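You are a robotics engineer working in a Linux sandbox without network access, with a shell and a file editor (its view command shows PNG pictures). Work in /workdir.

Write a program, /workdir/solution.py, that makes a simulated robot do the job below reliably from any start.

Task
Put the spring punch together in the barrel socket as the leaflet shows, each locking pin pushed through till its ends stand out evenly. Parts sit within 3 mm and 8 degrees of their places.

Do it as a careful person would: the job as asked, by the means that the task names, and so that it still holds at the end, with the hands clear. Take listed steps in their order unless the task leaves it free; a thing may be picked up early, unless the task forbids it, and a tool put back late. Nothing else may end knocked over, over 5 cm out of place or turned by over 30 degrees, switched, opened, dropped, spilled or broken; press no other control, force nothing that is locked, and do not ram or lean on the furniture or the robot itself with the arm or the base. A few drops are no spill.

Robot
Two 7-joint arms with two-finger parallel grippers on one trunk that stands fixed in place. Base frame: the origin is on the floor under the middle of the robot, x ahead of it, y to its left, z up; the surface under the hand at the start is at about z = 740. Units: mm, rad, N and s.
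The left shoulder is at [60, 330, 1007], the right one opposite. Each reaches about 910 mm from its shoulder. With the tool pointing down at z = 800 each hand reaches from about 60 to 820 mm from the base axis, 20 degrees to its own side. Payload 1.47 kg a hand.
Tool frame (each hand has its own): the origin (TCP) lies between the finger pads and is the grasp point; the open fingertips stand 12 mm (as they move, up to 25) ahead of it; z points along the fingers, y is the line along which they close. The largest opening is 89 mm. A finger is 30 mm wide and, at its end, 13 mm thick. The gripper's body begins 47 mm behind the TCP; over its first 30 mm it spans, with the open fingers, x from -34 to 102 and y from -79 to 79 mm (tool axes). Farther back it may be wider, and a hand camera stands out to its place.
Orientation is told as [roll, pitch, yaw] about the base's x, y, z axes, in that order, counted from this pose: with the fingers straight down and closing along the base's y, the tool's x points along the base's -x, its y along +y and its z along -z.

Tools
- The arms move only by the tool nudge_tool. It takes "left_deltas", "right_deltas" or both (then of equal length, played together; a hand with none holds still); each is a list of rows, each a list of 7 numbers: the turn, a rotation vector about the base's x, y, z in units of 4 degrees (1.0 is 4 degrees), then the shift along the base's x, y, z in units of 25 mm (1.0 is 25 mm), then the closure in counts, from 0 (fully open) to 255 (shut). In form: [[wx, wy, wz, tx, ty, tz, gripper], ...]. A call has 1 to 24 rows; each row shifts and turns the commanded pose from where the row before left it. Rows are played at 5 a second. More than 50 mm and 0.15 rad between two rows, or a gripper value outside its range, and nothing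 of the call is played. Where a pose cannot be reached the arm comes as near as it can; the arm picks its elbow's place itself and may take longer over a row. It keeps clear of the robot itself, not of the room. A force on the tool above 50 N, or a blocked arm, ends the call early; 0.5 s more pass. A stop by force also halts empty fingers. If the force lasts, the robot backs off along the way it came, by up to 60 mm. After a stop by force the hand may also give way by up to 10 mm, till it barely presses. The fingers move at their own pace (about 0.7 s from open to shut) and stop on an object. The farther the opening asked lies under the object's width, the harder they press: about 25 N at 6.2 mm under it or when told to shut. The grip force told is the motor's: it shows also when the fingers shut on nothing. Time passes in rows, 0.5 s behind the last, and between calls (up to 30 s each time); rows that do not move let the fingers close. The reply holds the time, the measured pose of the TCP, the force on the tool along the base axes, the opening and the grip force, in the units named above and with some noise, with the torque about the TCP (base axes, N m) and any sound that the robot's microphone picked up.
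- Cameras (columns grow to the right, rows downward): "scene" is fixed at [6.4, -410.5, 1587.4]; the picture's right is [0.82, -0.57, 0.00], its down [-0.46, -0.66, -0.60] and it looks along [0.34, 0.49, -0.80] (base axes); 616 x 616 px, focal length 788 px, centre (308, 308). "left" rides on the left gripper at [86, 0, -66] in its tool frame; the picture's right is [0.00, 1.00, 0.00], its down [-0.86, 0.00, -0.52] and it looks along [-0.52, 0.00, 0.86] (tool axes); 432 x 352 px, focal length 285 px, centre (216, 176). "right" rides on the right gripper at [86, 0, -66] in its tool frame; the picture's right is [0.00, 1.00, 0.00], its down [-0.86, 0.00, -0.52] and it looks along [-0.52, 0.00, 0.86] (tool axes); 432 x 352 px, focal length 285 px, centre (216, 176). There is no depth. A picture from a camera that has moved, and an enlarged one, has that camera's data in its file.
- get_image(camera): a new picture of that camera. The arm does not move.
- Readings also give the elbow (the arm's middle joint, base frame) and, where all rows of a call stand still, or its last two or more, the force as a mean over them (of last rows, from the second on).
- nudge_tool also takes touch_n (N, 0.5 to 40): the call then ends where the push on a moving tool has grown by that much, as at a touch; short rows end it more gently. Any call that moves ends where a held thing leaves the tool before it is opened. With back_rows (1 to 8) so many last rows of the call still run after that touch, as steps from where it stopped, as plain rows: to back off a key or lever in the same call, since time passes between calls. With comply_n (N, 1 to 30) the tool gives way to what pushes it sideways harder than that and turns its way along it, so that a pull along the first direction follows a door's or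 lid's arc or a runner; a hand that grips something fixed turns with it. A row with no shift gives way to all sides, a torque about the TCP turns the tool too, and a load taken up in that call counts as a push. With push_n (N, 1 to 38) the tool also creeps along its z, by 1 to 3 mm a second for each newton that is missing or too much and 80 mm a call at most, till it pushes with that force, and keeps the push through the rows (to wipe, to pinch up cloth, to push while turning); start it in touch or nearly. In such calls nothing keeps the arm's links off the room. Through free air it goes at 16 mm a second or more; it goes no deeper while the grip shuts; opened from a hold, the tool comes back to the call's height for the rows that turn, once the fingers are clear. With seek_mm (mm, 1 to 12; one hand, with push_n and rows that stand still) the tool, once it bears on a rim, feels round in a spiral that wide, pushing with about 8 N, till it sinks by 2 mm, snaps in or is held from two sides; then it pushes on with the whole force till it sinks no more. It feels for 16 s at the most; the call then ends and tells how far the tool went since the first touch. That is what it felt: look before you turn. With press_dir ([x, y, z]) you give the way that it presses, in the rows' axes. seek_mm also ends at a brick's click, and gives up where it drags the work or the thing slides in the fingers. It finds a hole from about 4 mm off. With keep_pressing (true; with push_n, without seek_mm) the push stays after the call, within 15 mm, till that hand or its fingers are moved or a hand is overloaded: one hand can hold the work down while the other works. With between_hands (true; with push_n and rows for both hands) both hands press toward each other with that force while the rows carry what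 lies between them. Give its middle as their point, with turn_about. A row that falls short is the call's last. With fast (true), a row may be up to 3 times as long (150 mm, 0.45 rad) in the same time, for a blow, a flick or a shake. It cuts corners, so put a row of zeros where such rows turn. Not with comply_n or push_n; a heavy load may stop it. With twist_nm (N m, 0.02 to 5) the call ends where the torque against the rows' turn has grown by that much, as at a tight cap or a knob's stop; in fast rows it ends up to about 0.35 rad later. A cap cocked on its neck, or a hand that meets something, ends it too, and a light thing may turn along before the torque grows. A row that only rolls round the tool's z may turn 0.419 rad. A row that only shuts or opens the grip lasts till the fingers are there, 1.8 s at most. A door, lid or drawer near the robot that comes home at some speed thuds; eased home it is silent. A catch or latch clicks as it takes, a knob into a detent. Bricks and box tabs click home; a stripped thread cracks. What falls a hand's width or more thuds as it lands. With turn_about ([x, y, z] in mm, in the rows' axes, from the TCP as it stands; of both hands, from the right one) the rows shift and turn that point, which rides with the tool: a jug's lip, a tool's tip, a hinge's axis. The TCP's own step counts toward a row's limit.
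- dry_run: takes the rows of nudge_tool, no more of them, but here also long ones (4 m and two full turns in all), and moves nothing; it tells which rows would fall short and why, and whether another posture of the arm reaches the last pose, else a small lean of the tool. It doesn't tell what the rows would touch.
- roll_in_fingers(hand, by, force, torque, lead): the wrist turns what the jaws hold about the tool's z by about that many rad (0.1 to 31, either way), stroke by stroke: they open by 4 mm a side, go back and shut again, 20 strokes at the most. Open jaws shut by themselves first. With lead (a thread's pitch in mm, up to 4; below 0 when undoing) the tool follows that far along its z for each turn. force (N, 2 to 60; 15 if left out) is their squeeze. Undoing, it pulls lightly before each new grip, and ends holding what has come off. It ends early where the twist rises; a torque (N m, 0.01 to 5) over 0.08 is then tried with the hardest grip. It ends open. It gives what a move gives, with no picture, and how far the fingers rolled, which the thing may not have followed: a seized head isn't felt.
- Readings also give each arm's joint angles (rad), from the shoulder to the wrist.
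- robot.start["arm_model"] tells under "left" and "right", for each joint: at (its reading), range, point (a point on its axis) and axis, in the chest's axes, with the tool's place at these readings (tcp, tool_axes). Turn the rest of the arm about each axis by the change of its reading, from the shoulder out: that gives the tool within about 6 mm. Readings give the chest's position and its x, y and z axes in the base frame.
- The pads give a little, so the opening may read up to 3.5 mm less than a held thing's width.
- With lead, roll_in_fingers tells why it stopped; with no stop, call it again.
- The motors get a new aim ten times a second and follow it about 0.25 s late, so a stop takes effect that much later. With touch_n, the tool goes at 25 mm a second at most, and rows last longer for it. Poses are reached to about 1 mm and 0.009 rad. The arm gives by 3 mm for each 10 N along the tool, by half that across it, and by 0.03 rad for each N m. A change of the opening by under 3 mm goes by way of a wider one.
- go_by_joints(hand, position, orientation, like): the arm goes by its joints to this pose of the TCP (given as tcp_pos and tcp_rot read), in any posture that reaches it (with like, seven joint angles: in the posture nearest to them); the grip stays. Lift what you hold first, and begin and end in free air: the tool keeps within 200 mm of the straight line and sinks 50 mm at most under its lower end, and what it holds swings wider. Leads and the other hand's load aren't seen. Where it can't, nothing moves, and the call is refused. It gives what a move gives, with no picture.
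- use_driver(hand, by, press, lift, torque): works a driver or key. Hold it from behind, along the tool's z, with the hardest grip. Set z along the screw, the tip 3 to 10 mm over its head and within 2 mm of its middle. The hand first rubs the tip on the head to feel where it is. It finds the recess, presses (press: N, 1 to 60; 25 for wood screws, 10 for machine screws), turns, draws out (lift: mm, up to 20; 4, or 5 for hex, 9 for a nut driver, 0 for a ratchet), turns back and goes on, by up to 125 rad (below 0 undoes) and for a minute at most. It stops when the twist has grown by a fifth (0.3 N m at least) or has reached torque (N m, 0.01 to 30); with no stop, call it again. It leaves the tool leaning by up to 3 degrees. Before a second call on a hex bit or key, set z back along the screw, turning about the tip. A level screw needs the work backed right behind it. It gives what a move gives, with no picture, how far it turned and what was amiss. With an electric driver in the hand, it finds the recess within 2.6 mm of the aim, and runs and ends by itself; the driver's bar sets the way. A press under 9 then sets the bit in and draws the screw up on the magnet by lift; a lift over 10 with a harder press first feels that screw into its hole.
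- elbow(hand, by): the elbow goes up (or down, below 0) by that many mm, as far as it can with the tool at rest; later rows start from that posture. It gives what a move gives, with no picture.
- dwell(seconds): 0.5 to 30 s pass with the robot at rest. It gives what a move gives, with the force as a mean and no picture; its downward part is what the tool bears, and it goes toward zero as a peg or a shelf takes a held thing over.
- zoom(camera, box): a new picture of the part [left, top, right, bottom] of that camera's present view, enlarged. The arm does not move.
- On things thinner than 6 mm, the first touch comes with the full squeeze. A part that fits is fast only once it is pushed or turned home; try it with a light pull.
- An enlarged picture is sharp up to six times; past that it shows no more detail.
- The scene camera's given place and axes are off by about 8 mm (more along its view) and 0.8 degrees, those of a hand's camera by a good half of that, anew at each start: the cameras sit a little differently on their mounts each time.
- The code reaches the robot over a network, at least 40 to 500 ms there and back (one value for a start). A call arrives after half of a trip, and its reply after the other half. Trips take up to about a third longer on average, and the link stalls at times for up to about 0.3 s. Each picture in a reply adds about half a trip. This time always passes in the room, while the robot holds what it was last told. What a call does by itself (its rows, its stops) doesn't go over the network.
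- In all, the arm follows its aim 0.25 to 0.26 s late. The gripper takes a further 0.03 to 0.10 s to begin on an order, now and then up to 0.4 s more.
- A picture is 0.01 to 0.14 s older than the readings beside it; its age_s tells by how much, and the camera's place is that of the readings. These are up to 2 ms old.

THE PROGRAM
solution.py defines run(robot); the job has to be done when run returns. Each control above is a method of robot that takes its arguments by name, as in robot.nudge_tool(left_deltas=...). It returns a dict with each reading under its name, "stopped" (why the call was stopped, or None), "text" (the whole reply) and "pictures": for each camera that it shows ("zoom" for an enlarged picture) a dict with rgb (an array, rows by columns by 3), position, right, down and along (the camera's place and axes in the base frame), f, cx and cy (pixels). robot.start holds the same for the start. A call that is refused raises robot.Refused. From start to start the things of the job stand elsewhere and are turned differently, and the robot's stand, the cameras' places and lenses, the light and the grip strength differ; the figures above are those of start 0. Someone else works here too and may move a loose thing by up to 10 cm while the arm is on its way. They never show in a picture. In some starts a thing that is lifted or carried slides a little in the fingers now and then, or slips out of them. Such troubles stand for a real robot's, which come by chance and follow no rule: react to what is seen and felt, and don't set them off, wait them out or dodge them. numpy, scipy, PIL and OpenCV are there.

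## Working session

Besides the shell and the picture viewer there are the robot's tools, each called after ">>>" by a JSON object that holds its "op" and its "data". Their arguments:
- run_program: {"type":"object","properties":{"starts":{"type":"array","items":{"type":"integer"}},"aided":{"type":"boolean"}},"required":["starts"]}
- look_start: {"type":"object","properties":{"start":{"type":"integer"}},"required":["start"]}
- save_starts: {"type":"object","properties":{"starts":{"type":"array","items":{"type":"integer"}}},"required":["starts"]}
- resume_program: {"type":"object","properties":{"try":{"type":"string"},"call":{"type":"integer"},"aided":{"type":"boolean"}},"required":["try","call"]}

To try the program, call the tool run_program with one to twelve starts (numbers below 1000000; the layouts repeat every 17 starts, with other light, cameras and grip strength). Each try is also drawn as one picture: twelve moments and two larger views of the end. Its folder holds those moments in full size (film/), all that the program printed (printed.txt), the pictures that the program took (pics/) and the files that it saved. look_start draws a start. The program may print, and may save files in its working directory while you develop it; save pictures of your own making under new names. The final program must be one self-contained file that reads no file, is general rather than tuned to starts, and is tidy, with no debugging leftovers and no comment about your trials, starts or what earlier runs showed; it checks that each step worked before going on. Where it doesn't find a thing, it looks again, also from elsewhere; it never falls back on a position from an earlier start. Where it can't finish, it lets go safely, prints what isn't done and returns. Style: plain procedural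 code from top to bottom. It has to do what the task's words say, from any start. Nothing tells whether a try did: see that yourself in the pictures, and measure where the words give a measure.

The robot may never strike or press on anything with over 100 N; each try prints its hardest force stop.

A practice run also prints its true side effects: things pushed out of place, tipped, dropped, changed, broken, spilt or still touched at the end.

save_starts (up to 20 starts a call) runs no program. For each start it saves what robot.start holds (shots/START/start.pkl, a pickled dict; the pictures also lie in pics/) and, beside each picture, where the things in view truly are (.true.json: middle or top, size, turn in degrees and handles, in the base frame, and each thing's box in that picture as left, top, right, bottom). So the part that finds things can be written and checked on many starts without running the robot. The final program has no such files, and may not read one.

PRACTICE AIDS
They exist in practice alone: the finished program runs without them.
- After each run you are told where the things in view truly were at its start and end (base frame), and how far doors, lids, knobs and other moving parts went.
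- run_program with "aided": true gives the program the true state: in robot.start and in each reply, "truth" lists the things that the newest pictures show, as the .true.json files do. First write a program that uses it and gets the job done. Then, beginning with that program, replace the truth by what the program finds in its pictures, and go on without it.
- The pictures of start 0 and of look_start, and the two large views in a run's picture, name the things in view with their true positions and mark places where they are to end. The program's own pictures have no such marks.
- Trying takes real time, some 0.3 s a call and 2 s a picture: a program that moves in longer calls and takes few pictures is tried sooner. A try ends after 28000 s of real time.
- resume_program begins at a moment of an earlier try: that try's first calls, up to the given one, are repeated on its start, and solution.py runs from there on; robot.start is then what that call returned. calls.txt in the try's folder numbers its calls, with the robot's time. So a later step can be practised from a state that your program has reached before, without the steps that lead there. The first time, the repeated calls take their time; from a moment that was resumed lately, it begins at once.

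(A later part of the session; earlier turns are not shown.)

```bash
cd /workdir && cp dev/solution_035.py solution.py && cmp solution.py runs/035_start255/solution.py && echo same && for r in runs/038*; do echo "#### $r"; grep -E "DROP|GOT|GAVE|choose shove|SETBACK|STOP|drop failed" $r/log.txt | sed -E 's/array//g; s/ tilt [0-9]+\/[0-9]+//; s/ yaw err [-0-9.]+//; s/ \| .*//; s/  +/ /g' | cut -c1-210 | head -42; done
```

```text
same
#### runs/038_start286
[161 t272 v43] GOT pin 0
[176 t296 v43] DROP at stand [699. 131.8 772.4]
[231 t398 v58] choose shove pin at [699.2 131.1 743. ] err [0.2 0.1 0. ] ('left', ([728. , 168.4, 765.9]), 'lean 0.50', 'way', ([-21. , -64.7, 0. ]), 'skew 0') cpu 223
[301 t554 v73] choose shove pin at [694.5 124.8 743. ] err [ 0.5 -0.2 0. ] ('left', ([723.1, 162.2, 765.9]), 'lean 0.50', 'way', ([-11.6, -36.2, 0. ]), 'skew 0') cpu 340
[367 t712 v88] choose shove pin at [692.2 122.4 743. ] err [ 0.2 -1.6 0. ] ('left', ([722.1, 158.8, 765.9]), 'lean 0.50', 'way', ([-12.9, -35.7, 0. ]), 'skew 0') cpu 459
[437 t877 v103] choose shove pin at [690.3 121.4 743. ] err [ 0.3 -1.6 0. ] ('left', ([719.8, 158.1, 765.9]), 'lean 0.50', 'way', ([-12.5, -35.9, 0. ]), 'skew 0') cpu 538
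[511 t1048 v118] choose shove pin at [687.1 117.5 743. ] err [ 0.1 -1.5 0. ] ('left', ([717.2, 153.6, 765.9]), 'lean 0.50', 'way', ([-13.1, -35.7, 0. ]), 'skew 0') cpu 668
[571 t1162 v130] SETBACK no way to take the pin
[626 t1292 v145] choose shove pin at [683.2 112.4 743. ] err [ 0.2 -0.6 0. ] ('left', ([713.9, 148.1, 765.9]), 'lean 0.50', 'way', ([-13.7, -35.4, 0. ]), 'skew 0') cpu 910
[694 t1466 v160] choose shove pin at [676.8 103.6 743. ] err [0.8 0.6 0. ] ('left', ([707.2, 139.6, 765.9]), 'lean 0.50', 'way', ([-13.4, -35.6, 0. ]), 'skew 0') cpu 992
[763 t1635 v175] choose shove pin at [672.4 99.3 743. ] err [0.4 0.3 0. ] ('right', ([650.4, 47.8, 765.9]), 'lean 0.50', 'way', ([54.1, 41.3, 0. ]), 'skew 30') cpu 1083
[838 t1803 v190] choose shove pin at [682.6 113.3 743. ] err [0.6 0.3 0. ] ('left', ([710.1, 151.5, 765.9]), 'lean 0.50', 'way', ([-10.5, -36.5, 0. ]), 'skew 0') cpu 1174
[906 t1955 v205] choose shove pin at [680.3 112.3 743. ] err [ 0.3 -0.7 0. ] ('left', ([666.6, 64.1, 765.9]), 'lean 0.50', 'way', ([16.7, 15.8, 0. ]), 'skew 30') cpu 1280
[963 t2057 v217] SETBACK no way to take the pin
[1018 t2191 v232] choose shove pin at [679.6 112.8 743. ] err [ 0.6 -1.2 0. ] ('left', ([708.7, 149.8, 765.9]), 'lean 0.50', 'way', ([-12.1, -36. , 0. ]), 'skew 0') cpu 1421
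[1087 t2362 v247] choose shove pin at [675.6 109.6 743. ] err [ 0.6 -0.4 0. ] ('left', ([706.7, 144.9, 765.9]), 'lean 0.50', 'way', ([-14.1, -35.3, 0. ]), 'skew 0') cpu 1524
[1154 t2516 v262] choose shove pin at [670.5 101.2 743. ] err [ 0.5 -0.8 0. ] ('right', ([649. , 49.5, 765.9]), 'lean 0.50', 'way', ([53.6, 41.8, 0. ]), 'skew 30') cpu 1630
[1225 t2672 v277] choose shove pin at [670.4 101.1 743. ] err [ 0.4 -0.9 0. ] ('right', ([648.6, 49.5, 765.9]), 'lean 0.50', 'way', ([53.9, 41.4, 0. ]), 'skew 30') cpu 1725
[1298 t2832 v292] choose shove pin at [672.7 107.1 743. ] err [0.7 1.1 0. ] ('left', ([704.1, 142.1, 765.9]), 'lean 0.50', 'way', ([-14.5, -35.1, 0. ]), 'skew 0') cpu 1786
[1355 t2941 v304] SETBACK no way to take the pin
[1410 t3068 v319] choose shove pin at [666.5 98.4 743. ] err [0.5 0.4 0. ] ('left', ([643.9, 47.1, 765.9]), 'lean 0.50', 'way', ([54.6, 40.5, 0. ]), 'skew 30') cpu 1932
[1477 t3212 v334] choose shove pin at [669.5 103.4 743. ] err [ 0.5 -0.6 0. ] ('left', ([699.8, 139.4, 765.9]), 'lean 0.50', 'way', ([-13.2, -35.6, 0. ]), 'skew 0') cpu 1983
[1544 t3358 v349] choose shove pin at [661.4 95.2 740.8] err [-0.6 0.2 -2.2] ('left', ([634.3, 70. , 763.6]), 'lean 0.00', 'way', ([ 35.5, -13.6, 0. ]), 'skew 90') cpu 2061
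[1629 t3531 v365] GOT pin 1
[1643 t3549 v365] DROP at stand [715.9 209.4 765.5]
[1698 t3648 v380] choose shove pin at [716.5 206.4 743. ] err [0.5 0.4 0. ] ('left', ([715. , 169.4, 765.8]), 'lean 0.00', 'way', ([31.6, 60.2, 0. ]), 'skew 0') cpu 2204
[1765 t3777 v395] choose shove pin at [716.3 210.4 743. ] err [0.3 0.4 0. ] ('left', ([715. , 173.3, 765.8]), 'lean 0.00', 'way', ([31.2, 60.4, 0. ]), 'skew 0') cpu 2263
[1834 t3915 v410] choose shove pin at [714.9 213.2 743. ] err [ 0.9 -0.8 0. ] ('left', ([716. , 176.2, 765.8]), 'lean 0.00', 'way', ([15.2, 34.8, 0. ]), 'skew 0') cpu 2318
[1899 t4041 v425] choose shove pin at [714.5 217.3 743. ] err [ 0.5 -1.7 0. ] ('left', ([715.7, 180.3, 765.8]), 'lean 0.00', 'way', ([15.1, 34.9, 0. ]), 'skew 0') cpu 2415
[1968 t4177 v440] choose shove pin at [713.3 219.4 743. ] err [ 0.3 -1.6 0. ] ('left', ([715.1, 182.4, 765.8]), 'lean 0.00', 'way', ([14.5, 35.1, 0. ]), 'skew 0') cpu 2497
[2029 t4258 v452] SETBACK no way to take the pin
[2084 t4391 v467] choose shove pin at [713.5 223.9 743. ] err [ 0.5 -0.1 0. ] ('left', ([715.4, 186.9, 765.8]), 'lean 0.00', 'way', ([14.4, 35.2, 0. ]), 'skew 0') cpu 2654
[2157 t4523 v482] choose shove pin at [713.4 230.9 743. ] err [ 1.4 -0.1 0. ] ('left', ([717.9, 194.1, 765.8]), 'lean 0.00', 'way', ([11.9, 36.1, 0. ]), 'skew 0') cpu 2729
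[2222 t4651 v497] choose shove pin at [711. 234.2 743. ] err [0. 0.2 0. ] ('left', ([715.2, 197.3, 765.8]), 'lean 0.00', 'way', ([12.3, 36. , 0. ]), 'skew 0') cpu 2843
[2287 t4780 v512] choose shove pin at [709.5 240.8 743. ] err [-0.5 -0.2 0. ] ('left', ([714.3, 204.1, 765.8]), 'lean 0.00', 'way', ([11.7, 36.2, 0. ]), 'skew 0') cpu 2920
[2373 t4935 v528] GOT pin 2
[2381 t4952 v528] DROP at rest [ 621.3 -130.9 760.7]
[2448 t5069 v544] GOT pin 3
[2485 t5129 v548] GOT return spring 0
[2500 t5151 v548] DROP at stand [631. 95.7 810.9]
[2559 t5278 v563] choose shove return spring at [590.7 103.3 748.6] err [ 0.7 0.3 -2.4] ('left', ([619.5, 61.8, 774. ]), 'lean 0.20', 'way', ([-12.9, 19.1, 0. ]), 'skew 34') cpu 3113
[2635 t5440 v579] SETBACK no way to take the return spring
#### runs/038_start288
[136 t281 v33] GOT pin 0
[137 t281 v33] STOP stopped in row 14 (left hand): the held thing left the tool; the commanded pose is now the measured one
[137 t285 v33] drop failed the pin slipped out of the fingers
[215 t437 v49] GOT pin 1
[223 t454 v49] DROP at socket [333.4 -24.2 753.8]
[276 t570 v64] choose shove pin at [330.5 -25.1 743. ] err [-0.5 -0.1 0. ] ('right', ([312. , 7. , 765.8]), 'lean 0.00', 'way', ([ 5.3, -67.8, 0. ]), 'skew 0') cpu 299
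[347 t726 v79] choose shove pin at [333.5 -32.2 743. ] err [-0.5 -0.2 0. ] ('right', ([316.7, 0.9, 765.8]), 'lean 0.00', 'way', ([ 0.9, -38. , 0. ]), 'skew 0') cpu 359
[433 t907 v95] GOT pin 2
[440 t923 v95] DROP at stand [435.4 135.6 789.5]
[496 t1049 v110] choose shove pin at [424.9 133.3 743. ] err [-0.1 -0.7 0. ] ('left', ([471.8, 129.8, 765.9]), 'lean 0.50', 'way', ([-36.6, -10.1, 0. ]), 'skew 0') cpu 532
[528 t1139 v115] STOP stopped in row 6 (left hand): the arm was blocked; the commanded pose is now the measured one
[528 t1142 v115] SETBACK stopped in row 6 (left hand): the arm was blocked; the commanded pose is now the measured one
[578 t1249 v129] choose shove pin at [419.8 132.8 743. ] err [ 0.8 -1.2 0. ] ('left', ([472.9, 130.5, 765.9]), 'lean 0.50', 'way', ([-36.3, -11.4, 0. ]), 'skew 0') cpu 649
[643 t1427 v143] choose shove pin at [415.4 133.1 743. ] err [ 0.4 -0.9 0. ] ('left', ([468.5, 130.1, 765.9]), 'lean 0.50', 'way', ([-36.4, -10.9, 0. ]), 'skew 0') cpu 730
[706 t1597 v157] SETBACK the pin is not where it seemed to be
[756 t1711 v171] choose shove pin at [407. 132.9 743. ] err [-0. -1.1 0. ] ('left', ([454. , 131.1, 765.9]), 'lean 0.50', 'way', ([-21.9, -6.9, 0. ]), 'skew 0') cpu 899
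[820 t1887 v185] choose shove pin at [405.7 135.9 743. ] err [-0.3 -0.1 0. ] ('left', ([452.7, 133.4, 765.9]), 'lean 0.50', 'way', ([-22. , -6.6, 0. ]), 'skew 0') cpu 992
[884 t2057 v199] choose shove pin at [402.3 134.4 743. ] err [ 1.3 -0.6 0. ] ('left', ([449.3, 131.5, 765.9]), 'lean 0.50', 'way', ([-22.1, -6.4, 0. ]), 'skew 0') cpu 1104
[948 t2232 v213] choose shove pin at [398.7 135.2 743. ] err [ 0.7 -0.8 0. ] ('right', ([451.7, 131.4, 765.9]), 'lean 0.50', 'way', ([-22.1, -6.3, 0. ]), 'skew 0') cpu 1177
[1017 t2395 v227] choose shove pin at [397.8 135.5 743. ] err [-0.2 -0.5 0. ] ('left', ([345.7, 141.5, 765.9]), 'lean 0.50', 'way', ([ 16.7, -15.8, 0. ]), 'skew 60') cpu 1288
[1071 t2514 v239] SETBACK no way to take the pin
[1124 t2661 v254] choose shove pin at [398.5 134.8 743. ] err [ 0.5 -1.2 0. ] ('left', ([451.7, 132.7, 765.9]), 'lean 0.50', 'way', ([-21.9, -7. , 0. ]), 'skew 0') cpu 1459
[1191 t2843 v269] choose shove pin at [397.5 135. 743. ] err [-0.5 -1. 0. ] ('left', ([450.6, 131.8, 765.9]), 'lean 0.50', 'way', ([-22.1, -6.5, 0. ]), 'skew 0') cpu 1564
[1255 t3020 v284] choose shove pin at [397.2 135.8 743. ] err [-0.8 -0.2 0. ] ('left', ([450.3, 132.3, 765.9]), 'lean 0.50', 'way', ([-22.1, -6.4, 0. ]), 'skew 0') cpu 1654
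[1323 t3201 v299] choose shove pin at [398.2 135.2 743. ] err [ 0.2 -0.8 0. ] ('left', ([445.2, 132.5, 765.9]), 'lean 0.50', 'way', ([-22.1, -6.5, 0. ]), 'skew 0') cpu 1737
[1390 t3371 v314] choose shove pin at [396.6 135.2 743. ] err [-0.4 -1.8 0. ] ('right', ([356.6, 127.1, 769.9]), 'lean 0.80', 'way', ([22.5, -4.6, 0. ]), 'skew 30') cpu 1835
[1448 t3494 v326] SETBACK no way to take the pin
[1498 t3636 v340] choose shove pin at [406.4 136.8 743. ] err [ 0.4 -0.2 0. ] ('left', ([453.4, 138.2, 765.9]), 'lean 0.50', 'way', ([-21.4, -8.4, 0. ]), 'skew 0') cpu 1984
[1562 t3804 v354] choose shove pin at [405.3 137.4 743. ] err [ 1.3 -0.6 0. ] ('left', ([452.4, 139.1, 765.9]), 'lean 0.50', 'way', ([-21.4, -8.5, 0. ]), 'skew 0') cpu 2080
[1631 t3983 v369] choose shove pin at [400. 139.4 743. ] err [ 1. -0.6 0. ] ('right', ([452.8, 133.1, 765.9]), 'lean 0.50', 'way', ([-37. , -8.6, 0. ]), 'skew 0') cpu 2166
[1703 t4148 v384] choose shove pin at [392.7 139.7 743. ] err [ 0.7 -0.3 0. ] ('right', ([445.7, 135. , 765.9]), 'lean 0.50', 'way', ([-22.2, -5.9, 0. ]), 'skew 0') cpu 2252
[1777 t4323 v399] choose shove pin at [392.4 139.6 743. ] err [ 0.4 -0.4 0. ] ('right', ([351.5, 116.4, 768.3]), 'lean 0.54', 'way', ([22.2, 6.2, 0. ]), 'skew 0') cpu 2330
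[1836 t4448 v411] SETBACK no way to take the pin
[1886 t4590 v425] choose shove pin at [393.8 140.2 743. ] err [-0.2 -0.8 0. ] ('left', ([446.4, 132.3, 765.9]), 'lean 0.50', 'way', ([-22.5, -4.6, 0. ]), 'skew 0') cpu 2445
[1949 t4763 v439] choose shove pin at [394.3 140.1 743. ] err [ 0.3 -0.9 0. ] ('left', ([446.8, 131.1, 765.9]), 'lean 0.50', 'way', ([-22.6, -4.1, 0. ]), 'skew 0') cpu 2513
[2013 t4928 v453] choose shove pin at [393.6 140.5 743. ] err [-0.4 -0.5 0. ] ('left', ([446.1, 131.5, 765.9]), 'lean 0.50', 'way', ([-22.6, -4.1, 0. ]), 'skew 0') cpu 2590
[2082 t5108 v467] choose shove pin at [393.7 140. 743. ] err [-0.3 -1. 0. ] ('left', ([446.3, 131.9, 765.9]), 'lean 0.50', 'way', ([-22.6, -4.5, 0. ]), 'skew 0') cpu 2672
[2146 t5285 v481] choose shove pin at [394. 140.7 743. ] err [-0. -0.3 0. ] ('left', ([446.5, 132.2, 765.9]), 'lean 0.50', 'way', ([-22.6, -4.3, 0. ]), 'skew 0') cpu 2741
[2206 t5411 v493] SETBACK no way to take the pin
[2261 t5557 v508] choose shove pin at [395.2 141. 743. ] err [ 1.2 -0. 0. ] ('left', ([441.7, 133.1, 765.9]), 'lean 0.50', 'way', ([-22.6, -4. , 0. ]), 'skew 0') cpu 2841
[2327 t5720 v523] choose shove pin at [390.6 140.8 743. ] err [ 0.6 -0.2 0. ] ('left', ([339.4, 139.9, 765.9]), 'lean 0.50', 'way', ([22. , -6.6, 0. ]), 'skew 30') cpu 2899
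[2398 t5880 v538] choose shove pin at [392.2 140.4 743. ] err [ 0.2 -0.6 0. ] ('right', ([351. , 117.8, 768.3]), 'lean 0.54', 'way', ([22.2, 5.9, 0. ]), 'skew 0') cpu 2971
#### runs/038_start289
[129 t236 v33] GOT pin 0
[136 t247 v33] DROP at socket [299.1 -72.3 755.4]
[188 t342 v48] choose shove pin at [298. -78.5 743. ] err [ 0. -0.5 0. ] ('right', ([331.1, -86.1, 768.5]), 'lean 0.20', 'way', ([-37.9, 2.6, 0. ]), 'skew 0') cpu 160
[277 t505 v64] GOT pin 1
[282 t515 v64] DROP at rest [ 279.5 -148. 755.4]
[334 t614 v79] choose shove pin at [ 279.6 -148.8 743. ] err [-0.4 0.2 0. ] ('left', ([ 261.2, -181. , 765.8]), 'lean 0.00', 'way', ([ 2.8, 37.9, 0. ]), 'skew 0') cpu 272
[400 t748 v94] choose shove pin at [ 281.6 -142.1 743. ] err [-0.4 -0.1 0. ] ('left', ([ 265. , -175.3, 765.8]), 'lean 0.00', 'way', ([ 0.7, 38. , 0. ]), 'skew 0') cpu 334
[485 t908 v110] GOT pin 2
[490 t918 v110] DROP at rest [ 321.2 -122.9 754.3]
[542 t1018 v125] choose shove pin at [ 319.6 -116.3 743. ] err [-0.4 -0.3 0. ] ('right', ([ 353. , -110.2, 768.5]), 'lean 0.20', 'way', ([-38. , -0.9, 0. ]), 'skew 0') cpu 434
[555 t1050 v125] STOP stopped in row 1 (right hand): the force on the tool passed its limit at 50 N (the readings are from after the
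[555 t1051 v125] SETBACK stopped in row 1 (right hand): the force on the tool passed its limit at 50 N (the readings are from after the stop); the commanded pose is now the measured one
[626 t1179 v141] GOT pin 3
[661 t1234 v145] GOT return spring 0
[675 t1254 v145] DROP at socket [354. -45.4 761.5]
[727 t1351 v160] choose shove return spring at [355.6 -48.4 745. ] err [-0.4 0.6 0. ] ('right', ([359.8, -10.4, 770.5]), 'lean 0.20', 'way', ([ 3.3, -37.9, 0. ]), 'skew 0') cpu 563
[817 t1520 v176] GOT return spring 1
[827 t1541 v176] DROP at stand [335.1 84.4 785.5]
[884 t1659 v191] choose shove return spring at [332.8 95.8 745. ] err [-0.2 -0.2 0. ] ('right', ([334.6, 48.3, 771.9]), 'lean 0.80', 'way', ([-35.8, 57.8, 0. ]), 'skew 30') cpu 736
[960 t1830 v206] choose shove return spring at [334.8 103. 745. ] err [-0.2 -0. 0. ] ('left', ([343.2, 62.2, 770.5]), 'lean 0.20', 'way', ([-31.5, 21.3, 0. ]), 'skew 60') cpu 821
[1028 t1990 v221] choose shove return spring at [335.2 103.4 745. ] err [0.2 0.4 0. ] ('left', ([343.9, 62.7, 770.5]), 'lean 0.20', 'way', ([-31.6, 21.1, 0. ]), 'skew 60') cpu 897
[1096 t2150 v236] choose shove return spring at [334.6 102.9 745. ] err [-0.4 -0.1 0. ] ('left', ([342.6, 62.1, 770.5]), 'lean 0.20', 'way', ([-31.2, 21.6, 0. ]), 'skew 60') cpu 960
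[1166 t2307 v251] choose shove return spring at [335.2 103.4 745. ] err [0.2 0.4 0. ] ('left', ([343.9, 62.7, 770.5]), 'lean 0.20', 'way', ([-31.6, 21.1, 0. ]), 'skew 60') cpu 1029
[1223 t2400 v263] SETBACK no way to take the return spring
[1278 t2535 v278] choose shove return spring at [335.6 105. 745. ] err [ 0.6 -1. 0. ] ('left', ([342.9, 64. , 770.5]), 'lean 0.20', 'way', ([-30.8, 22.2, 0. ]), 'skew 60') cpu 1129
[1349 t2693 v293] choose shove return spring at [327.9 114. 745. ] err [-0.1 -0. 0. ] ('left', ([318.5, 68.3, 767.8]), 'lean 0.00', 'way', ([-24. , 29.5, 0. ]), 'skew 60') cpu 1193
[1413 t2820 v308] choose shove return spring at [328.7 119.4 745. ] err [0.7 0.4 0. ] ('right', ([316.4, 138.2, 770.5]), 'lean 0.20', 'way', ([ 4.1, -37.8, 0. ]), 'skew 30') cpu 1245
[1543 t3046 v328] GOT return spring 2
[1553 t3068 v328] DROP at stand [338.7 123.4 788.1]
[1661 t3268 v348] GOT return spring 3
#### runs/038_start290
[126 t217 v32] GOT pin 0
[133 t228 v32] DROP at stand [271.2 37.4 791.2]
[187 t337 v47] choose shove pin at [253.5 28.3 743. ] err [-0.5 -0.7 0. ] ('left', ([266.5, -10.6, 769.9]), 'lean 0.80', 'way', ([-17.6, 33.7, 0. ]), 'skew 0') cpu 148
[257 t490 v62] choose shove pin at [253.6 43.8 743. ] err [-0.4 -0.2 0. ] ('right', ([265.8, 6.7, 765.9]), 'lean 0.50', 'way', ([-15. , 34.9, 0. ]), 'skew 0') cpu 215
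[346 t650 v78] GOT pin 1
[354 t662 v78] DROP at stand [275.9 44.9 792.5]
[468 t866 v98] GOT pin 2
[483 t889 v98] DROP at stand [308.3 25.6 787.8]
[542 t999 v113] choose shove pin at [322.7 27.2 743. ] err [-0.3 -0.8 0. ] ('left', ([287. , -3.4, 765.9]), 'lean 0.50', 'way', ([35.5, 13.6, 0. ]), 'skew 0') cpu 386
[608 t1132 v128] choose shove pin at [323.6 29.9 743. ] err [-0.4 -1.1 0. ] ('left', ([288. , -0.9, 765.9]), 'lean 0.50', 'way', ([35.4, 13.8, 0. ]), 'skew 0') cpu 450
[679 t1275 v143] choose shove pin at [324. 32.3 743. ] err [-0. -0.7 0. ] ('left', ([288.6, 1.3, 765.9]), 'lean 0.50', 'way', ([21.4, 8.5, 0. ]), 'skew 0') cpu 530
[751 t1430 v158] choose shove pin at [325.2 33.9 743. ] err [ 0.2 -0.1 0. ] ('left', ([289.3, 3.4, 765.9]), 'lean 0.50', 'way', ([21.5, 8.1, 0. ]), 'skew 0') cpu 607
[819 t1574 v173] choose shove pin at [334.6 37. 743. ] err [ 0.6 -2. 0. ] ('left', ([386.4, 58.4, 765.9]), 'lean 0.50', 'way', ([-41.8, -53.6, 0. ]), 'skew 30') cpu 688
[882 t1685 v185] SETBACK no way to take the pin
[937 t1809 v200] choose shove pin at [330. 35.7 743. ] err [-0. -0.3 0. ] ('left', ([294.1, 5.3, 765.9]), 'lean 0.50', 'way', ([21.5, 8.1, 0. ]), 'skew 0') cpu 829
[1003 t1952 v215] choose shove pin at [339.5 39.7 743. ] err [-0.5 -1.3 0. ] ('right', ([376.6, 79.5, 765.9]), 'lean 0.50', 'way', ([ -2.8, -37.9, 0. ]), 'skew 60') cpu 901
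[1072 t2088 v230] choose shove pin at [337.1 31.5 743. ] err [ 0.1 -0.5 0. ] ('left', ([296.1, -2.3, 765.9]), 'lean 0.50', 'way', ([35.8, 12.7, 0. ]), 'skew 0') cpu 957
[1137 t2223 v245] choose shove pin at [343. 39.5 743. ] err [-0. -1.5 0. ] ('left', ([364.7, 69.3, 765.8]), 'lean 0.00', 'way', ([ 17.5, -33.7, 0. ]), 'skew 90') cpu 1017
[1227 t2384 v261] GOT pin 3
[1261 t2439 v265] GOT return spring 0
[1275 t2458 v265] DROP at socket [ 298.1 -174.4 777.5]
[1330 t2556 v280] SETBACK the return spring is not where it seemed to be
[1382 t2649 v295] SETBACK the return spring is not where it seemed to be
[1436 t2747 v310] SETBACK the return spring is not where it seemed to be
[1488 t2840 v325] SETBACK the return spring is not where it seemed to be
[1541 t2938 v340] SETBACK the return spring is not where it seemed to be
[1626 t3064 v364] SETBACK the return spring is not to be seen
[1678 t3182 v379] SETBACK the return spring is not where it seemed to be
[1763 t3301 v403] SETBACK the return spring is not to be seen
[1817 t3424 v418] SETBACK the return spring is not where it seemed to be
[1869 t3518 v433] SETBACK the return spring is not where it seemed to be
[1869 t3518 v433] GAVE UP return spring
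#### runs/038_start292
[122 t229 v31] GOT pin 0
[137 t257 v31] DROP at stand [402.3 -49.3 790. ]
[195 t375 v46] choose shove pin at [403. -51. 743.] err [ 1. -0. 0.] None cpu 205
[195 t375 v46] SETBACK no way to take the pin
[248 t513 v61] choose shove pin at [402.9 -51.2 743. ] err [ 0.9 -0.2 0. ] None cpu 301
[248 t513 v61] SETBACK no way to take the pin
[301 t650 v76] choose shove pin at [402.6 -51.6 743. ] err [ 0.6 -0.6 0. ] None cpu 399
[301 t650 v76] SETBACK no way to take the pin
[356 t782 v91] choose shove pin at [401.8 -51.3 743. ] err [-0.2 -0.3 0. ] None cpu 488
[356 t782 v91] SETBACK no way to take the pin
[408 t915 v106] choose shove pin at [402.7 -51. 743. ] err [0.7 0. 0. ] None cpu 585
[408 t915 v106] SETBACK no way to take the pin
[461 t1052 v121] choose shove pin at [402.5 -51.2 743. ] err [ 0.5 -0.2 0. ] None cpu 685
[461 t1052 v121] SETBACK no way to take the pin
[516 t1188 v136] choose shove pin at [402.6 -51.5 743. ] err [ 0.6 -0.5 0. ] None cpu 783
[516 t1188 v136] SETBACK no way to take the pin
[569 t1324 v151] choose shove pin at [402.5 -52.1 743. ] err [ 0.5 -1.1 0. ] None cpu 890
[569 t1324 v151] SETBACK no way to take the pin
[624 t1454 v166] choose shove pin at [402.5 -50.9 743. ] err [0.5 0.1 0. ] None cpu 999
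[624 t1454 v166] SETBACK no way to take the pin
[677 t1589 v181] choose shove pin at [403.2 -51. 743. ] err [ 1.2 -0. 0. ] None cpu 1095
[677 t1589 v181] SETBACK no way to take the pin
[677 t1589 v181] GAVE UP pin
[709 t1678 v185] GOT return spring 0
[723 t1701 v185] DROP at stand [423. -47. 808.9]
[798 t1836 v201] GOT return spring 1
[806 t1854 v201] DROP at socket [ 323.6 -176. 758. ]
[861 t1959 v216] choose shove return spring at [ 320. -217.9 745. ] err [0. 0.1 0. ] ('right', ([ 364.3, -222.8, 772.3]), 'lean 0.45', 'way', ([-37.7, 5. , 0. ]), 'skew 0') cpu 1209
[999 t2217 v237] GOT return spring 2
[1014 t2240 v237] DROP at stand [386.7 137.1 761.9]
[1090 t2376 v254] SETBACK the fingers came down on something at the return spring
[1161 t2507 v270] SETBACK the fingers came down on something at the return spring
[1235 t2640 v286] SETBACK the fingers came down on something at the return spring
[1304 t2766 v302] SETBACK the fingers came down on something at the return spring
[1367 t2884 v318] SETBACK no way to take the return spring
[1432 t3007 v334] SETBACK no way to take the return spring
[1485 t3109 v349] choose shove return spring at [389.2 152.9 745. ] err [-0.8 -0.1 0. ] ('left', ([352.3, 146.3, 767.8]), 'lean 0.00', 'way', ([37.4, 6.7, 0. ]), 'skew 0') cpu 1587
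[1575 t3275 v365] GOT return spring 3
#### runs/038_start294
[128 t232 v32] GOT pin 0
[135 t244 v32] DROP at rest [ 372.3 -246.4 753.9]
[187 t341 v47] choose shove pin at [ 373.9 -246.2 743. ] err [-0.1 -0.2 0. ] ('right', ([ 388.5, -280.3, 765.8]), 'lean 0.00', 'way', ([ 1.5, 38. , 0. ]), 'skew 0') cpu 169
[269 t498 v63] GOT pin 1
[270 t498 v63] STOP stopped in row 8 (right hand): the held thing left the tool; the commanded pose is now the measured one
[270 t501 v63] drop failed the pin slipped out of the fingers
[343 t630 v79] GOT pin 2
[349 t644 v79] DROP at rest [ 329.3 -225. 754. ]
[404 t745 v94] choose shove pin at [ 331.1 -218.6 743. ] err [ 0.1 -0.6 0. ] ('right', ([ 365. , -217.5, 768.5]), 'lean 0.20', 'way', ([-37.7, 4.7, 0. ]), 'skew 0') cpu 331
[491 t912 v110] GOT pin 3
[533 t973 v116] GOT return spring 0
[539 t987 v116] DROP at socket [300.8 -45.7 755.6]
[632 t1158 v136] SETBACK no way to take the return spring
[742 t1342 v156] GOT return spring 1
[754 t1362 v156] DROP at stand [468.5 163.7 758.6]
[809 t1465 v171] choose shove return spring at [456.6 171.2 745. ] err [-0.4 -0.8 0. ] ('left', ([498. , 172.5, 767.8]), 'lean 0.00', 'way', ([-34.8, 15.2, 0. ]), 'skew 0') cpu 598
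[893 t1634 v187] GOT return spring 2
[904 t1656 v187] DROP at stand [417.3 -15.3 787.8]
[978 t1803 v203] GOT return spring 3
```

>>> {"op": "run_program", "data": {"starts": [297]}}

```text
start 297: the program ran to its end; ended at 1010 s after 590 calls; force stops 0; side effects: none; picture: runs/039_start297/film.png
truly, at the start (base frame, mm): drilled barrel middle [501.0, 97.0, 782.0], turned -69.0 degrees; return spring middle [362.0, 110.0, 768.0], turned -91.0 degrees; pointed plunger middle [361.0, 52.0, 816.0], turned -91.0 degrees; locking pin middle [279.0, 74.0, 743.0], turned -112.0 degrees; outer spring middle [374.0, -181.0, 759.0], turned 3.0 degrees; brass collar middle [320.0, -189.0, 744.0], turned -18.0 degrees; locking pin middle [233.0, -101.0, 743.0], turned -30.0 degrees; leaflet middle [611.0, -239.0, 873.0], turned -82.0 degrees; pin rest middle [327.0, -260.0, 752.0], turned -90.0 degrees; plunger stand middle [362.0, 112.0, 765.0], turned -91.0 degrees
truly, at the end (base frame, mm): drilled barrel middle [317.0, -110.0, 792.0], turned -92.0 degrees; return spring middle [317.0, -109.0, 778.0], turned -92.0 degrees; pointed plunger middle [317.0, -110.0, 828.0], turned -90.0 degrees; locking pin middle [317.0, -110.0, 822.0], turned -90.0 degrees; outer spring middle [317.0, -110.0, 854.0], turned 2.0 degrees; brass collar middle [317.0, -110.0, 877.0], turned -19.0 degrees; locking pin middle [317.0, -110.0, 885.0], turned -90.0 degrees; scrap tray middle [442.0, -650.0, 754.0], turned -90.0 degrees
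The punch is assembled.
```

```bash
cd /workdir; cmp solution.py dev/solution_035.py && echo same; wc -l solution.py; python3 -m py_compile solution.py && echo compiles; ls
```

```text
same
1941 solution.py
compiles
__pycache__
both.sh
build.sh
dev
mk.sh
pics
py
runs
shots
solution.py
src
start0
```

```bash
cd /workdir; grep -n -i -E "open\(|pickle|\.save|imwrite|truth|debug|trial|start [0-9]|earlier|TODO|import " solution.py | head -50; sed -n 1,120p solution.py
```

```text
5:from itertools import product
6:from types import SimpleNamespace as Record
8:import cv2
9:import numpy as np
10:from scipy import ndimage
826:            trials = np.random.default_rng(0).normal(size=(1500, len(moves)))
827:            trials *= np.minimum(1, 0.6 / (np.abs(slopes).max(axis=0) + 1e-9)) * np.linspace(0, 1, 1500)[:, None]
828:            index = np.clip(np.round(trials @ slopes.T * 16 + 24), 0, 48).astype(int)
830:            step = trials[np.argmax(votes * (1 - 0.01 * np.sum((known + trials) ** 2, axis=1)))]
1663:    trials = [(shift, 0.0) for shift in SHIFTS]
1665:        trials[1:1] = [(SHIFTS[0], spin) for spin in SPINS]
1666:    for shift, spin in trials:
"""Assemble the spring punch in the barrel socket, in the order of the leaflet.

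Units are mm, rad and N; places are in the base frame unless a name says otherwise.
"""
from itertools import product
from types import SimpleNamespace as Record

import cv2
import numpy as np
from scipy import ndimage

HANDS = ("left", "right")
SIDE = {"left": 1, "right": -1}
OTHER = {"left": "right", "right": "left"}
X, Y, Z = np.eye(3)
DOWN = np.diag([-1.0, 1.0, -1.0])
SHUT = 255
WIDE_OPEN = 89
FREE_AIR = 1085.0

# The hand camera as it is meant to sit: its place and its right, down and along, in tool axes.
CAMERA_PLACE = np.array([86.0, 0.0, -66.0])
CAMERA_AXES = np.array([[0, 1, 0], [-0.8558, 0, -0.5173], [-0.5173, 0, 0.8558]])
CAMERA_LEAN = np.arctan2(0.5173, 0.8558)

# The leaflet's steps: each part, and the height of its middle over the bench once it is fitted.
STEPS = (("barrel", 52.5), ("return spring", 38), ("plunger", 88), ("pin", 82),
         ("outer spring", 114), ("collar", 137), ("pin", 145.5))
SEATED = dict(STEPS)

# Radius and length of each part; a part's axis points to the end that is on top once it is fitted.
SIZE = {"barrel": (12.5, 85), "return spring": (5, 48), "plunger": (9, 140), "pin": (3, 40),
        "outer spring": (12, 38), "collar": (13, 8)}
CHAMFER = {"barrel": 0.8, "return spring": 1.0, "plunger": 1.7, "pin": 0.6, "outer spring": 1.5, "collar": 0.5}
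SHADE = {"barrel": "steel", "return spring": "coil", "plunger": "steel", "pin": "steel", "outer spring": "coil",
         "collar": "brass"}
DRILLED = ("barrel", "plunger")
HOLE_DEPTH = {"barrel": 13.0, "plunger": 12.5}
GROOVE_DEPTH = 30
BARREL_INSIDE = 9.4
POINT_LENGTH = 44

# Length, width and height of the socket's plate and block, the pin rest, the stand and the leaning leaflet.
PLATE, BLOCK, REST, LEAFLET = (116, 60, 8), (50, 46, 22), (84, 64, 8), (420, 134, 265)
STAND, STAND_STEP, STAND_BLOCK = (176, 64, 16), (120, 64, 16), (56, 64, 50)
GROUNDS = (0, PLATE[2], STAND[2], PLATE[2] + BLOCK[2], STAND_BLOCK[2])
IN_STAND = {"plunger": 6, "return spring": 4}

# All that is known of the robot and of what is on the bench.
cell = Record()


class Setback(Exception):
    """A step did not go as planned and may be tried again."""


class NoWay(Setback):
    """A hand cannot get to a pose."""


# ---------------------------------------------------------------- geometry

def unit(vector):
    return vector / (np.linalg.norm(vector, axis=-1, keepdims=True) + 1e-12)


def turn(vector):
    """Rotation matrix of a rotation vector."""
    return cv2.Rodrigues(np.asarray(vector, float))[0]


def turn_vector(rotation):
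    return cv2.Rodrigues(rotation)[0].ravel()


def swing(start, goal):
    """Rotation vector of the shortest turn from one direction to another."""
    normal = np.cross(start, goal)
    return unit(normal) * np.arctan2(np.linalg.norm(normal), start @ goal)


def heading(angle):
    return np.array([np.cos(angle), np.sin(angle), 0.0])


def azimuth(direction):
    return np.arctan2(direction[1], direction[0])


def wrap(angle, period=2 * np.pi):
    return (angle + period / 2) % period - period / 2


def axes_along(axis):
    """A rotation whose third column is the given direction."""
    across = unit(np.cross(Z if abs(axis[2]) < 0.9 else X, axis))
    return np.column_stack([across, np.cross(axis, across), axis])


def tool_axes(yaw, pitch=0.0, roll=0.0):
    """The tool pointing down, pitched about its closing line, rolled about its x and then yawed."""
    return turn(yaw * Z) @ turn(roll * X) @ turn(pitch * Y) @ DOWN


def yaw_and_tilt(axes):
    tilt = swing(-Z, axes[:, 2])
    flat = turn(-tilt) @ axes @ DOWN
    return np.arctan2(flat[1, 0], flat[0, 0]), tilt


def new_part(kind, middle, axis=Z, bore=None):
    """A part with its pose; bore is the direction of its cross hole, where that is known."""
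    return Record(kind=kind, middle=middle, axis=axis, bore=bore, examined=False)


def moved(part, rotation, shift):
    return new_part(part.kind, rotation @ part.middle + shift, rotation @ part.axis,
                    None if part.bore is None else rotation @ part.bore)
```

```bash
cd /workdir; ls -t runs | head -40; for d in $(ls -d runs/* | tail -40); do echo "== $d"; ls $d | head -20 | tr '\n' ' '; echo; done 2>/dev/null | tail -60
```

```text
039_start297
038_start288
038_start286
038_start290
038_start292
038_start289
038_start294
037_start0
036_start282
036_start270
036_start280
036_start277
036_start281
036_start285
036_start273
036_start271
036_start283
036_start275
036_start272
036_start279
035_start263
035_start269
035_start257
035_start261
035_start259
035_start264
035_start260
035_start255
035_start262
035_start267
035_start258
035_start256
034_start253
034_start241
034_start249
034_start240
034_start247
034_start243
034_start239
034_start244
== runs/035_start257
calls.txt film film.png pics printed.txt solution.py 
== runs/035_start258
calls.txt film film.png pics printed.txt solution.py 
== runs/035_start259
calls.txt film film.png pics printed.txt solution.py 
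== runs/035_start260
calls.txt film film.png pics printed.txt solution.py 
== runs/035_start261
calls.txt film film.png pics printed.txt solution.py 
== runs/035_start262
calls.txt film film.png pics printed.txt solution.py 
== runs/035_start263
calls.txt film film.png pics printed.txt solution.py 
== runs/035_start264
calls.txt film film.png pics printed.txt solution.py 
== runs/035_start267
calls.txt film film.png pics printed.txt solution.py 
== runs/035_start269
calls.txt film film.png pics printed.txt solution.py 
== runs/036_start270
calls.txt cell_000.pkl cell_005.pkl cell_1000.pkl cell_1003.pkl cell_101.pkl cell_1064.pkl cell_1067.pkl cell_1170.pkl cell_1173.pkl cell_1236.pkl cell_1239.pkl cell_1300.pkl cell_1303.pkl cell_136.pkl cell_1364.pkl cell_1367.pkl cell_1428.pkl cell_201.pkl cell_228.pkl 
== runs/036_start271
calls.txt cell_000.pkl cell_005.pkl cell_103.pkl cell_1083.pkl cell_1091.pkl cell_161.pkl cell_189.pkl cell_192.pkl cell_300.pkl cell_303.pkl cell_395.pkl cell_458.pkl cell_497.pkl cell_500.pkl cell_672.pkl cell_703.pkl cell_706.pkl cell_813.pkl cell_825.pkl 
== runs/036_start272
calls.txt cell_000.pkl cell_005.pkl cell_096.pkl cell_167.pkl cell_198.pkl cell_201.pkl cell_303.pkl cell_340.pkl cell_343.pkl cell_527.pkl cell_606.pkl cell_637.pkl cell_640.pkl cell_748.pkl cell_803.pkl cell_830.pkl cell_833.pkl cell_950.pkl cell_958.pkl 
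== runs/036_start273
calls.txt cell_000.pkl cell_005.pkl cell_098.pkl cell_134.pkl cell_169.pkl cell_172.pkl cell_364.pkl cell_393.pkl cell_396.pkl cell_487.pkl cell_521.pkl cell_524.pkl cell_700.pkl cell_780.pkl cell_848.pkl cell_905.pkl cell_964.pkl cell_972.pkl film 
== runs/036_start275
calls.txt cell_000.pkl cell_005.pkl cell_095.pkl cell_187.pkl cell_215.pkl cell_218.pkl cell_330.pkl cell_334.pkl cell_437.pkl cell_504.pkl cell_576.pkl cell_635.pkl cell_692.pkl cell_779.pkl cell_787.pkl film film.png joints.txt log.txt 
== runs/036_start277
calls.txt cell_000.pkl cell_005.pkl cell_101.pkl cell_171.pkl cell_207.pkl cell_210.pkl cell_341.pkl cell_370.pkl cell_373.pkl cell_440.pkl cell_443.pkl cell_518.pkl cell_523.pkl cell_582.pkl cell_585.pkl cell_673.pkl cell_676.pkl cell_732.pkl cell_735.pkl 
== runs/036_start279
calls.txt cell_000.pkl cell_005.pkl cell_093.pkl cell_126.pkl cell_191.pkl cell_219.pkl cell_222.pkl cell_325.pkl cell_397.pkl cell_484.pkl cell_517.pkl cell_520.pkl cell_672.pkl cell_731.pkl cell_815.pkl cell_823.pkl film film.png joints.txt 
== runs/036_start280
calls.txt cell_000.pkl cell_005.pkl cell_095.pkl cell_128.pkl cell_131.pkl cell_252.pkl cell_281.pkl cell_284.pkl cell_373.pkl cell_376.pkl cell_431.pkl cell_434.pkl cell_489.pkl cell_492.pkl cell_589.pkl cell_592.pkl cell_647.pkl cell_650.pkl cell_747.pkl 
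== runs/036_start281
calls.txt cell_000.pkl cell_005.pkl cell_101.pkl cell_1061.pkl cell_1114.pkl cell_1142.pkl cell_1147.pkl cell_1225.pkl cell_1229.pkl cell_1349.pkl cell_1357.pkl cell_173.pkl cell_209.pkl cell_212.pkl cell_268.pkl cell_271.pkl cell_326.pkl cell_329.pkl cell_473.pkl 
== runs/036_start282
calls.txt cell_000.pkl cell_005.pkl cell_092.pkl cell_1046.pkl cell_1049.pkl cell_1109.pkl cell_1112.pkl cell_1175.pkl cell_1178.pkl cell_1238.pkl cell_1241.pkl cell_1301.pkl cell_1304.pkl cell_1366.pkl cell_1369.pkl cell_1429.pkl cell_1432.pkl cell_1494.pkl cell_1497.pkl 
== runs/036_start283
calls.txt cell_000.pkl cell_005.pkl cell_095.pkl cell_1025.pkl cell_1033.pkl cell_182.pkl cell_217.pkl cell_220.pkl cell_320.pkl cell_356.pkl cell_359.pkl cell_502.pkl cell_543.pkl cell_547.pkl cell_675.pkl cell_704.pkl cell_707.pkl cell_815.pkl cell_840.pkl 
== runs/036_start285
calls.txt cell_000.pkl cell_005.pkl cell_100.pkl cell_187.pkl cell_214.pkl cell_219.pkl cell_296.pkl cell_299.pkl cell_355.pkl cell_358.pkl cell_413.pkl cell_416.pkl cell_471.pkl cell_474.pkl cell_529.pkl cell_532.pkl cell_587.pkl cell_590.pkl cell_645.pkl 
== runs/037_start0
calls.txt film film.png g1_0.pkl g1_24.pkl g1_89.pkl g3_0.pkl g3_24.pkl g3_89.pkl pics printed.txt solution.py 
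== runs/038_start286
calls.txt cell_000.pkl cell_005.pkl cell_1018.pkl cell_1087.pkl cell_1154.pkl cell_1225.pkl cell_1298.pkl cell_1355.pkl cell_1358.pkl cell_137.pkl cell_1410.pkl cell_1477.pkl cell_1544.pkl cell_1646.pkl cell_1698.pkl cell_1765.pkl cell_179.pkl cell_1834.pkl cell_1899.pkl 
== runs/038_start288
calls.txt cell_000.pkl cell_005.pkl cell_1017.pkl cell_103.pkl cell_1071.pkl cell_1074.pkl cell_1124.pkl cell_1191.pkl cell_1255.pkl cell_1323.pkl cell_137.pkl cell_1390.pkl cell_141.pkl cell_1448.pkl cell_1451.pkl cell_1498.pkl cell_1562.pkl cell_1631.pkl cell_1703.pkl 
== runs/038_start289
calls.txt cell_000.pkl cell_005.pkl cell_099.pkl cell_1028.pkl cell_1096.pkl cell_1166.pkl cell_1223.pkl cell_1226.pkl cell_1278.pkl cell_1349.pkl cell_139.pkl cell_1413.pkl cell_1556.pkl cell_1668.pkl cell_188.pkl cell_285.pkl cell_334.pkl cell_400.pkl cell_493.pkl 
== runs/038_start290
calls.txt cell_000.pkl cell_005.pkl cell_098.pkl cell_1003.pkl cell_1072.pkl cell_1137.pkl cell_1234.pkl cell_1278.pkl cell_1330.pkl cell_1333.pkl cell_136.pkl cell_1382.pkl cell_1385.pkl cell_1436.pkl cell_1439.pkl cell_1488.pkl cell_1491.pkl cell_1541.pkl cell_1544.pkl 
== runs/038_start292
calls.txt cell_000.pkl cell_005.pkl cell_095.pkl cell_1017.pkl cell_1090.pkl cell_1094.pkl cell_1161.pkl cell_1165.pkl cell_1235.pkl cell_1239.pkl cell_1304.pkl cell_1308.pkl cell_1367.pkl cell_1370.pkl cell_140.pkl cell_1432.pkl cell_1435.pkl cell_1485.pkl cell_1582.pkl 
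== runs/038_start294
calls.txt cell_000.pkl cell_005.pkl cell_098.pkl cell_138.pkl cell_187.pkl cell_270.pkl cell_274.pkl cell_352.pkl cell_404.pkl cell_498.pkl cell_542.pkl cell_632.pkl cell_635.pkl cell_757.pkl cell_809.pkl cell_907.pkl cell_985.pkl film film.png 
== runs/039_start297
calls.txt film film.png pics printed.txt solution.py 
```

```bash
cd /workdir; sed -n 1820,1941p solution.py
```

```text
    views = look_round(on_axis(level), 95, [[tool_axes(cell.line + side)] for side in (-np.pi / 2, np.pi / 2)], 190)

    def strength(excess):
        return np.mean([sum(mean_strength(stub[2:], view, 0.5) for stub in stub_outlines(level, excess, view.place))
                        for view in views])
    excesses = np.arange(-24, 24.1, 0.25)
    strengths = np.array([strength(excess) for excess in excesses])
    best = excesses[strengths.argmax()]
    excess = excesses[(strengths > 0.9 * strengths.max()) & (abs(excesses - best) < 2)].mean()
    if support(lambda view: sum(stub_outlines(level, excess, view.place), []), views) < 0.1:
        return False
    pin.middle = on_axis(level) + excess * heading(cell.line)
    return True


def even_out(pin):
    """Push the end that stands out farther, till both stand out evenly."""
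    level, overshoot = level_of(pin), 0.0
    for tolerance in (1.1, 1.1, 1.4, 1.8, 2.2):
        excess = (pin.middle - on_axis(level)) @ heading(cell.line)
        if abs(excess) < tolerance:
            return
        direction = -np.sign(excess) * heading(cell.line)
        goals = [(place, axes, (abs(excess) + 12) * direction, cost)
                 for place, axes, _, cost in pin_poses(PUSHER, level, [-np.sign(excess)])]
        hand = hand_for(lambda hand: goals)
        make_fist(hand)
        place, axes = go_before(hand, goals)
        push_pin(hand, place - overshoot * direction, axes, direction)
        confirm(pin)
        overshoot = np.clip(overshoot + 0.7 * (pin.middle - on_axis(level)) @ direction, -3, 3)
    raise Setback("the pin does not stand out evenly")


# ---------------------------------------------------------------- the job

def begin(robot):
    start = robot.start
    cell.robot, cell.reading = robot, start
    cell.chest = np.array([0.0, 0.0, start["chest position"][2]])
    cell.model = {hand: {key: np.array(value, float) for key, value in start["arm_model"][hand].items()}
                  for hand in HANDS}
    cell.focal = {hand: start["pictures"][hand]["f"] for hand in HANDS}
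    cell.aim = {hand: pose_now(hand) for hand in HANDS}
    cell.closure = dict.fromkeys(HANDS, 0.0)
    cell.held, cell.origin, cell.retreat = (dict.fromkeys(HANDS) for _ in range(3))
    cell.bench, cell.overviews, cell.attempt = 740.0, 0, 0
    cell.loose, cell.fitted, cell.missed, cell.failed_grips = [], [], [], []
    cell.fixtures = {"robot": [rod(shoulder(hand) - 270 * Z, shoulder(hand) + 70 * Z, 70) for hand in HANDS]
                     + [rod(np.array([-95.0, 0, 740]), np.array([-95.0, 0, 1600]), 40)],
                     "behind": [box([-395, 0, 1000], np.eye(3), (400, 2400, 2000))]}


def clear_hands():
    """Draw the hands back from whatever they were doing, put down what they hold, and park them."""
    rest(1.0)
    for hand in HANDS:
        cell.aim[hand] = pose_now(hand)
        if cell.held[hand] is not None and not has_grip(hand, cell.held[hand].kind):
            cell.held[hand] = None
        if cell.held[hand] is None and cell.closure[hand] == SHUT:
            set_opening(hand, grip_width(hand) + 10)
        if cell.retreat[hand] is not None:
            slide(hand, cell.retreat[hand], pace=6, touch_n=12)
        if cell.held[hand] is not None:
            put_back(hand)
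        park(hand)


def do_step(number):
    """Do one of the leaflet's steps and check it; after a setback, first see how things stand."""
    kind, level = STEPS[number]
    del cell.fitted[number:]
    part = new_part(kind, on_axis(level), heading(cell.line) if kind == "pin" else Z)
    if cell.attempt:
        cell.fitted.append(part)
        if not is_in_place(part):
            cell.fitted.pop()
            survey()
    if len(cell.fitted) == number:
        (fit_pin if kind == "pin" else fit_upright)(part)
        confirm(part)
    if kind == "barrel":
        cell.empty_bore = bore_light()
    elif kind == "plunger":
        line_up(part)
    elif kind == "pin":
        even_out(part)


def check_lower_pin():
    """See that the later steps have left the lower pin as it was."""
    pin = next(part for part in cell.fitted if part.kind == "pin")
    confirm(pin)
    even_out(pin)


def persist(task, *arguments):
    """Carry out a task, anew after each setback. True once it is done."""
    for attempt in range(10):
        cell.attempt = attempt
        try:
            if attempt:
                clear_hands()
            task(*arguments)
            return True
        except (Setback, cell.robot.Refused) as setback:
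            print("Setback:", setback)
    return False


def run(robot):
    begin(robot)
    tasks = [("park the hands", clear_hands), ("find the socket and the parts", get_bearings),
             ("make room round the socket", make_room)]
    tasks += [("fit the %s (leaflet, picture %d)" % (kind, number + 2), do_step, number)
              for number, (kind, _) in enumerate(STEPS)]
    tasks += [("check the lower pin", check_lower_pin)]
    while tasks and persist(*tasks[0][1:]):
        tasks.pop(0)
    persist(clear_hands)
    print("Not done: " + "; ".join(task[0] for task in tasks) if tasks else "The punch is assembled.")
```

```bash
cd /workdir; for d in runs/035_* runs/039_*; do echo "== $d $(cmp -s $d/solution.py solution.py && echo same-program)"; cat $d/printed.txt | cut -c1-200 | head -20; done
```

```text
== runs/035_start255 same-program
Setback: the outer spring is not where it seemed to be
The punch is assembled.
== runs/035_start256 same-program
The punch is assembled.
== runs/035_start257 same-program
Setback: the pin is no longer where it was
The punch is assembled.
== runs/035_start258 same-program
The punch is assembled.
== runs/035_start259 same-program
Setback: the barrel slipped out of the fingers
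Setback: the pin slipped out of the fingers
The punch is assembled.
== runs/035_start260 same-program
Setback: the pin is not where it seemed to be
The punch is assembled.
== runs/035_start261 same-program
Setback: the barrel slipped out of the fingers
Setback: the pin slipped out of the fingers
The punch is assembled.
== runs/035_start262 same-program
Setback: the collar slipped out of the fingers
The punch is assembled.
== runs/035_start263 same-program
Setback: the fingers came down on something at the pin
Setback: the pin slipped out of the fingers
Setback: the pin slipped out of the fingers
Setback: the pin slipped out of the fingers
Setback: the pin is no longer where it was
Setback: the pin slipped out of the fingers
The punch is assembled.
== runs/035_start264 same-program
Setback: the barrel slipped out of the fingers
The punch is assembled.
== runs/035_start267 same-program
The punch is assembled.
== runs/035_start269 same-program
Setback: the barrel slipped out of the fingers
Setback: the barrel's cross hole is not to be seen
Setback: the plunger slipped out of the fingers
The punch is assembled.
== runs/039_start297 same-program
The punch is assembled.
```

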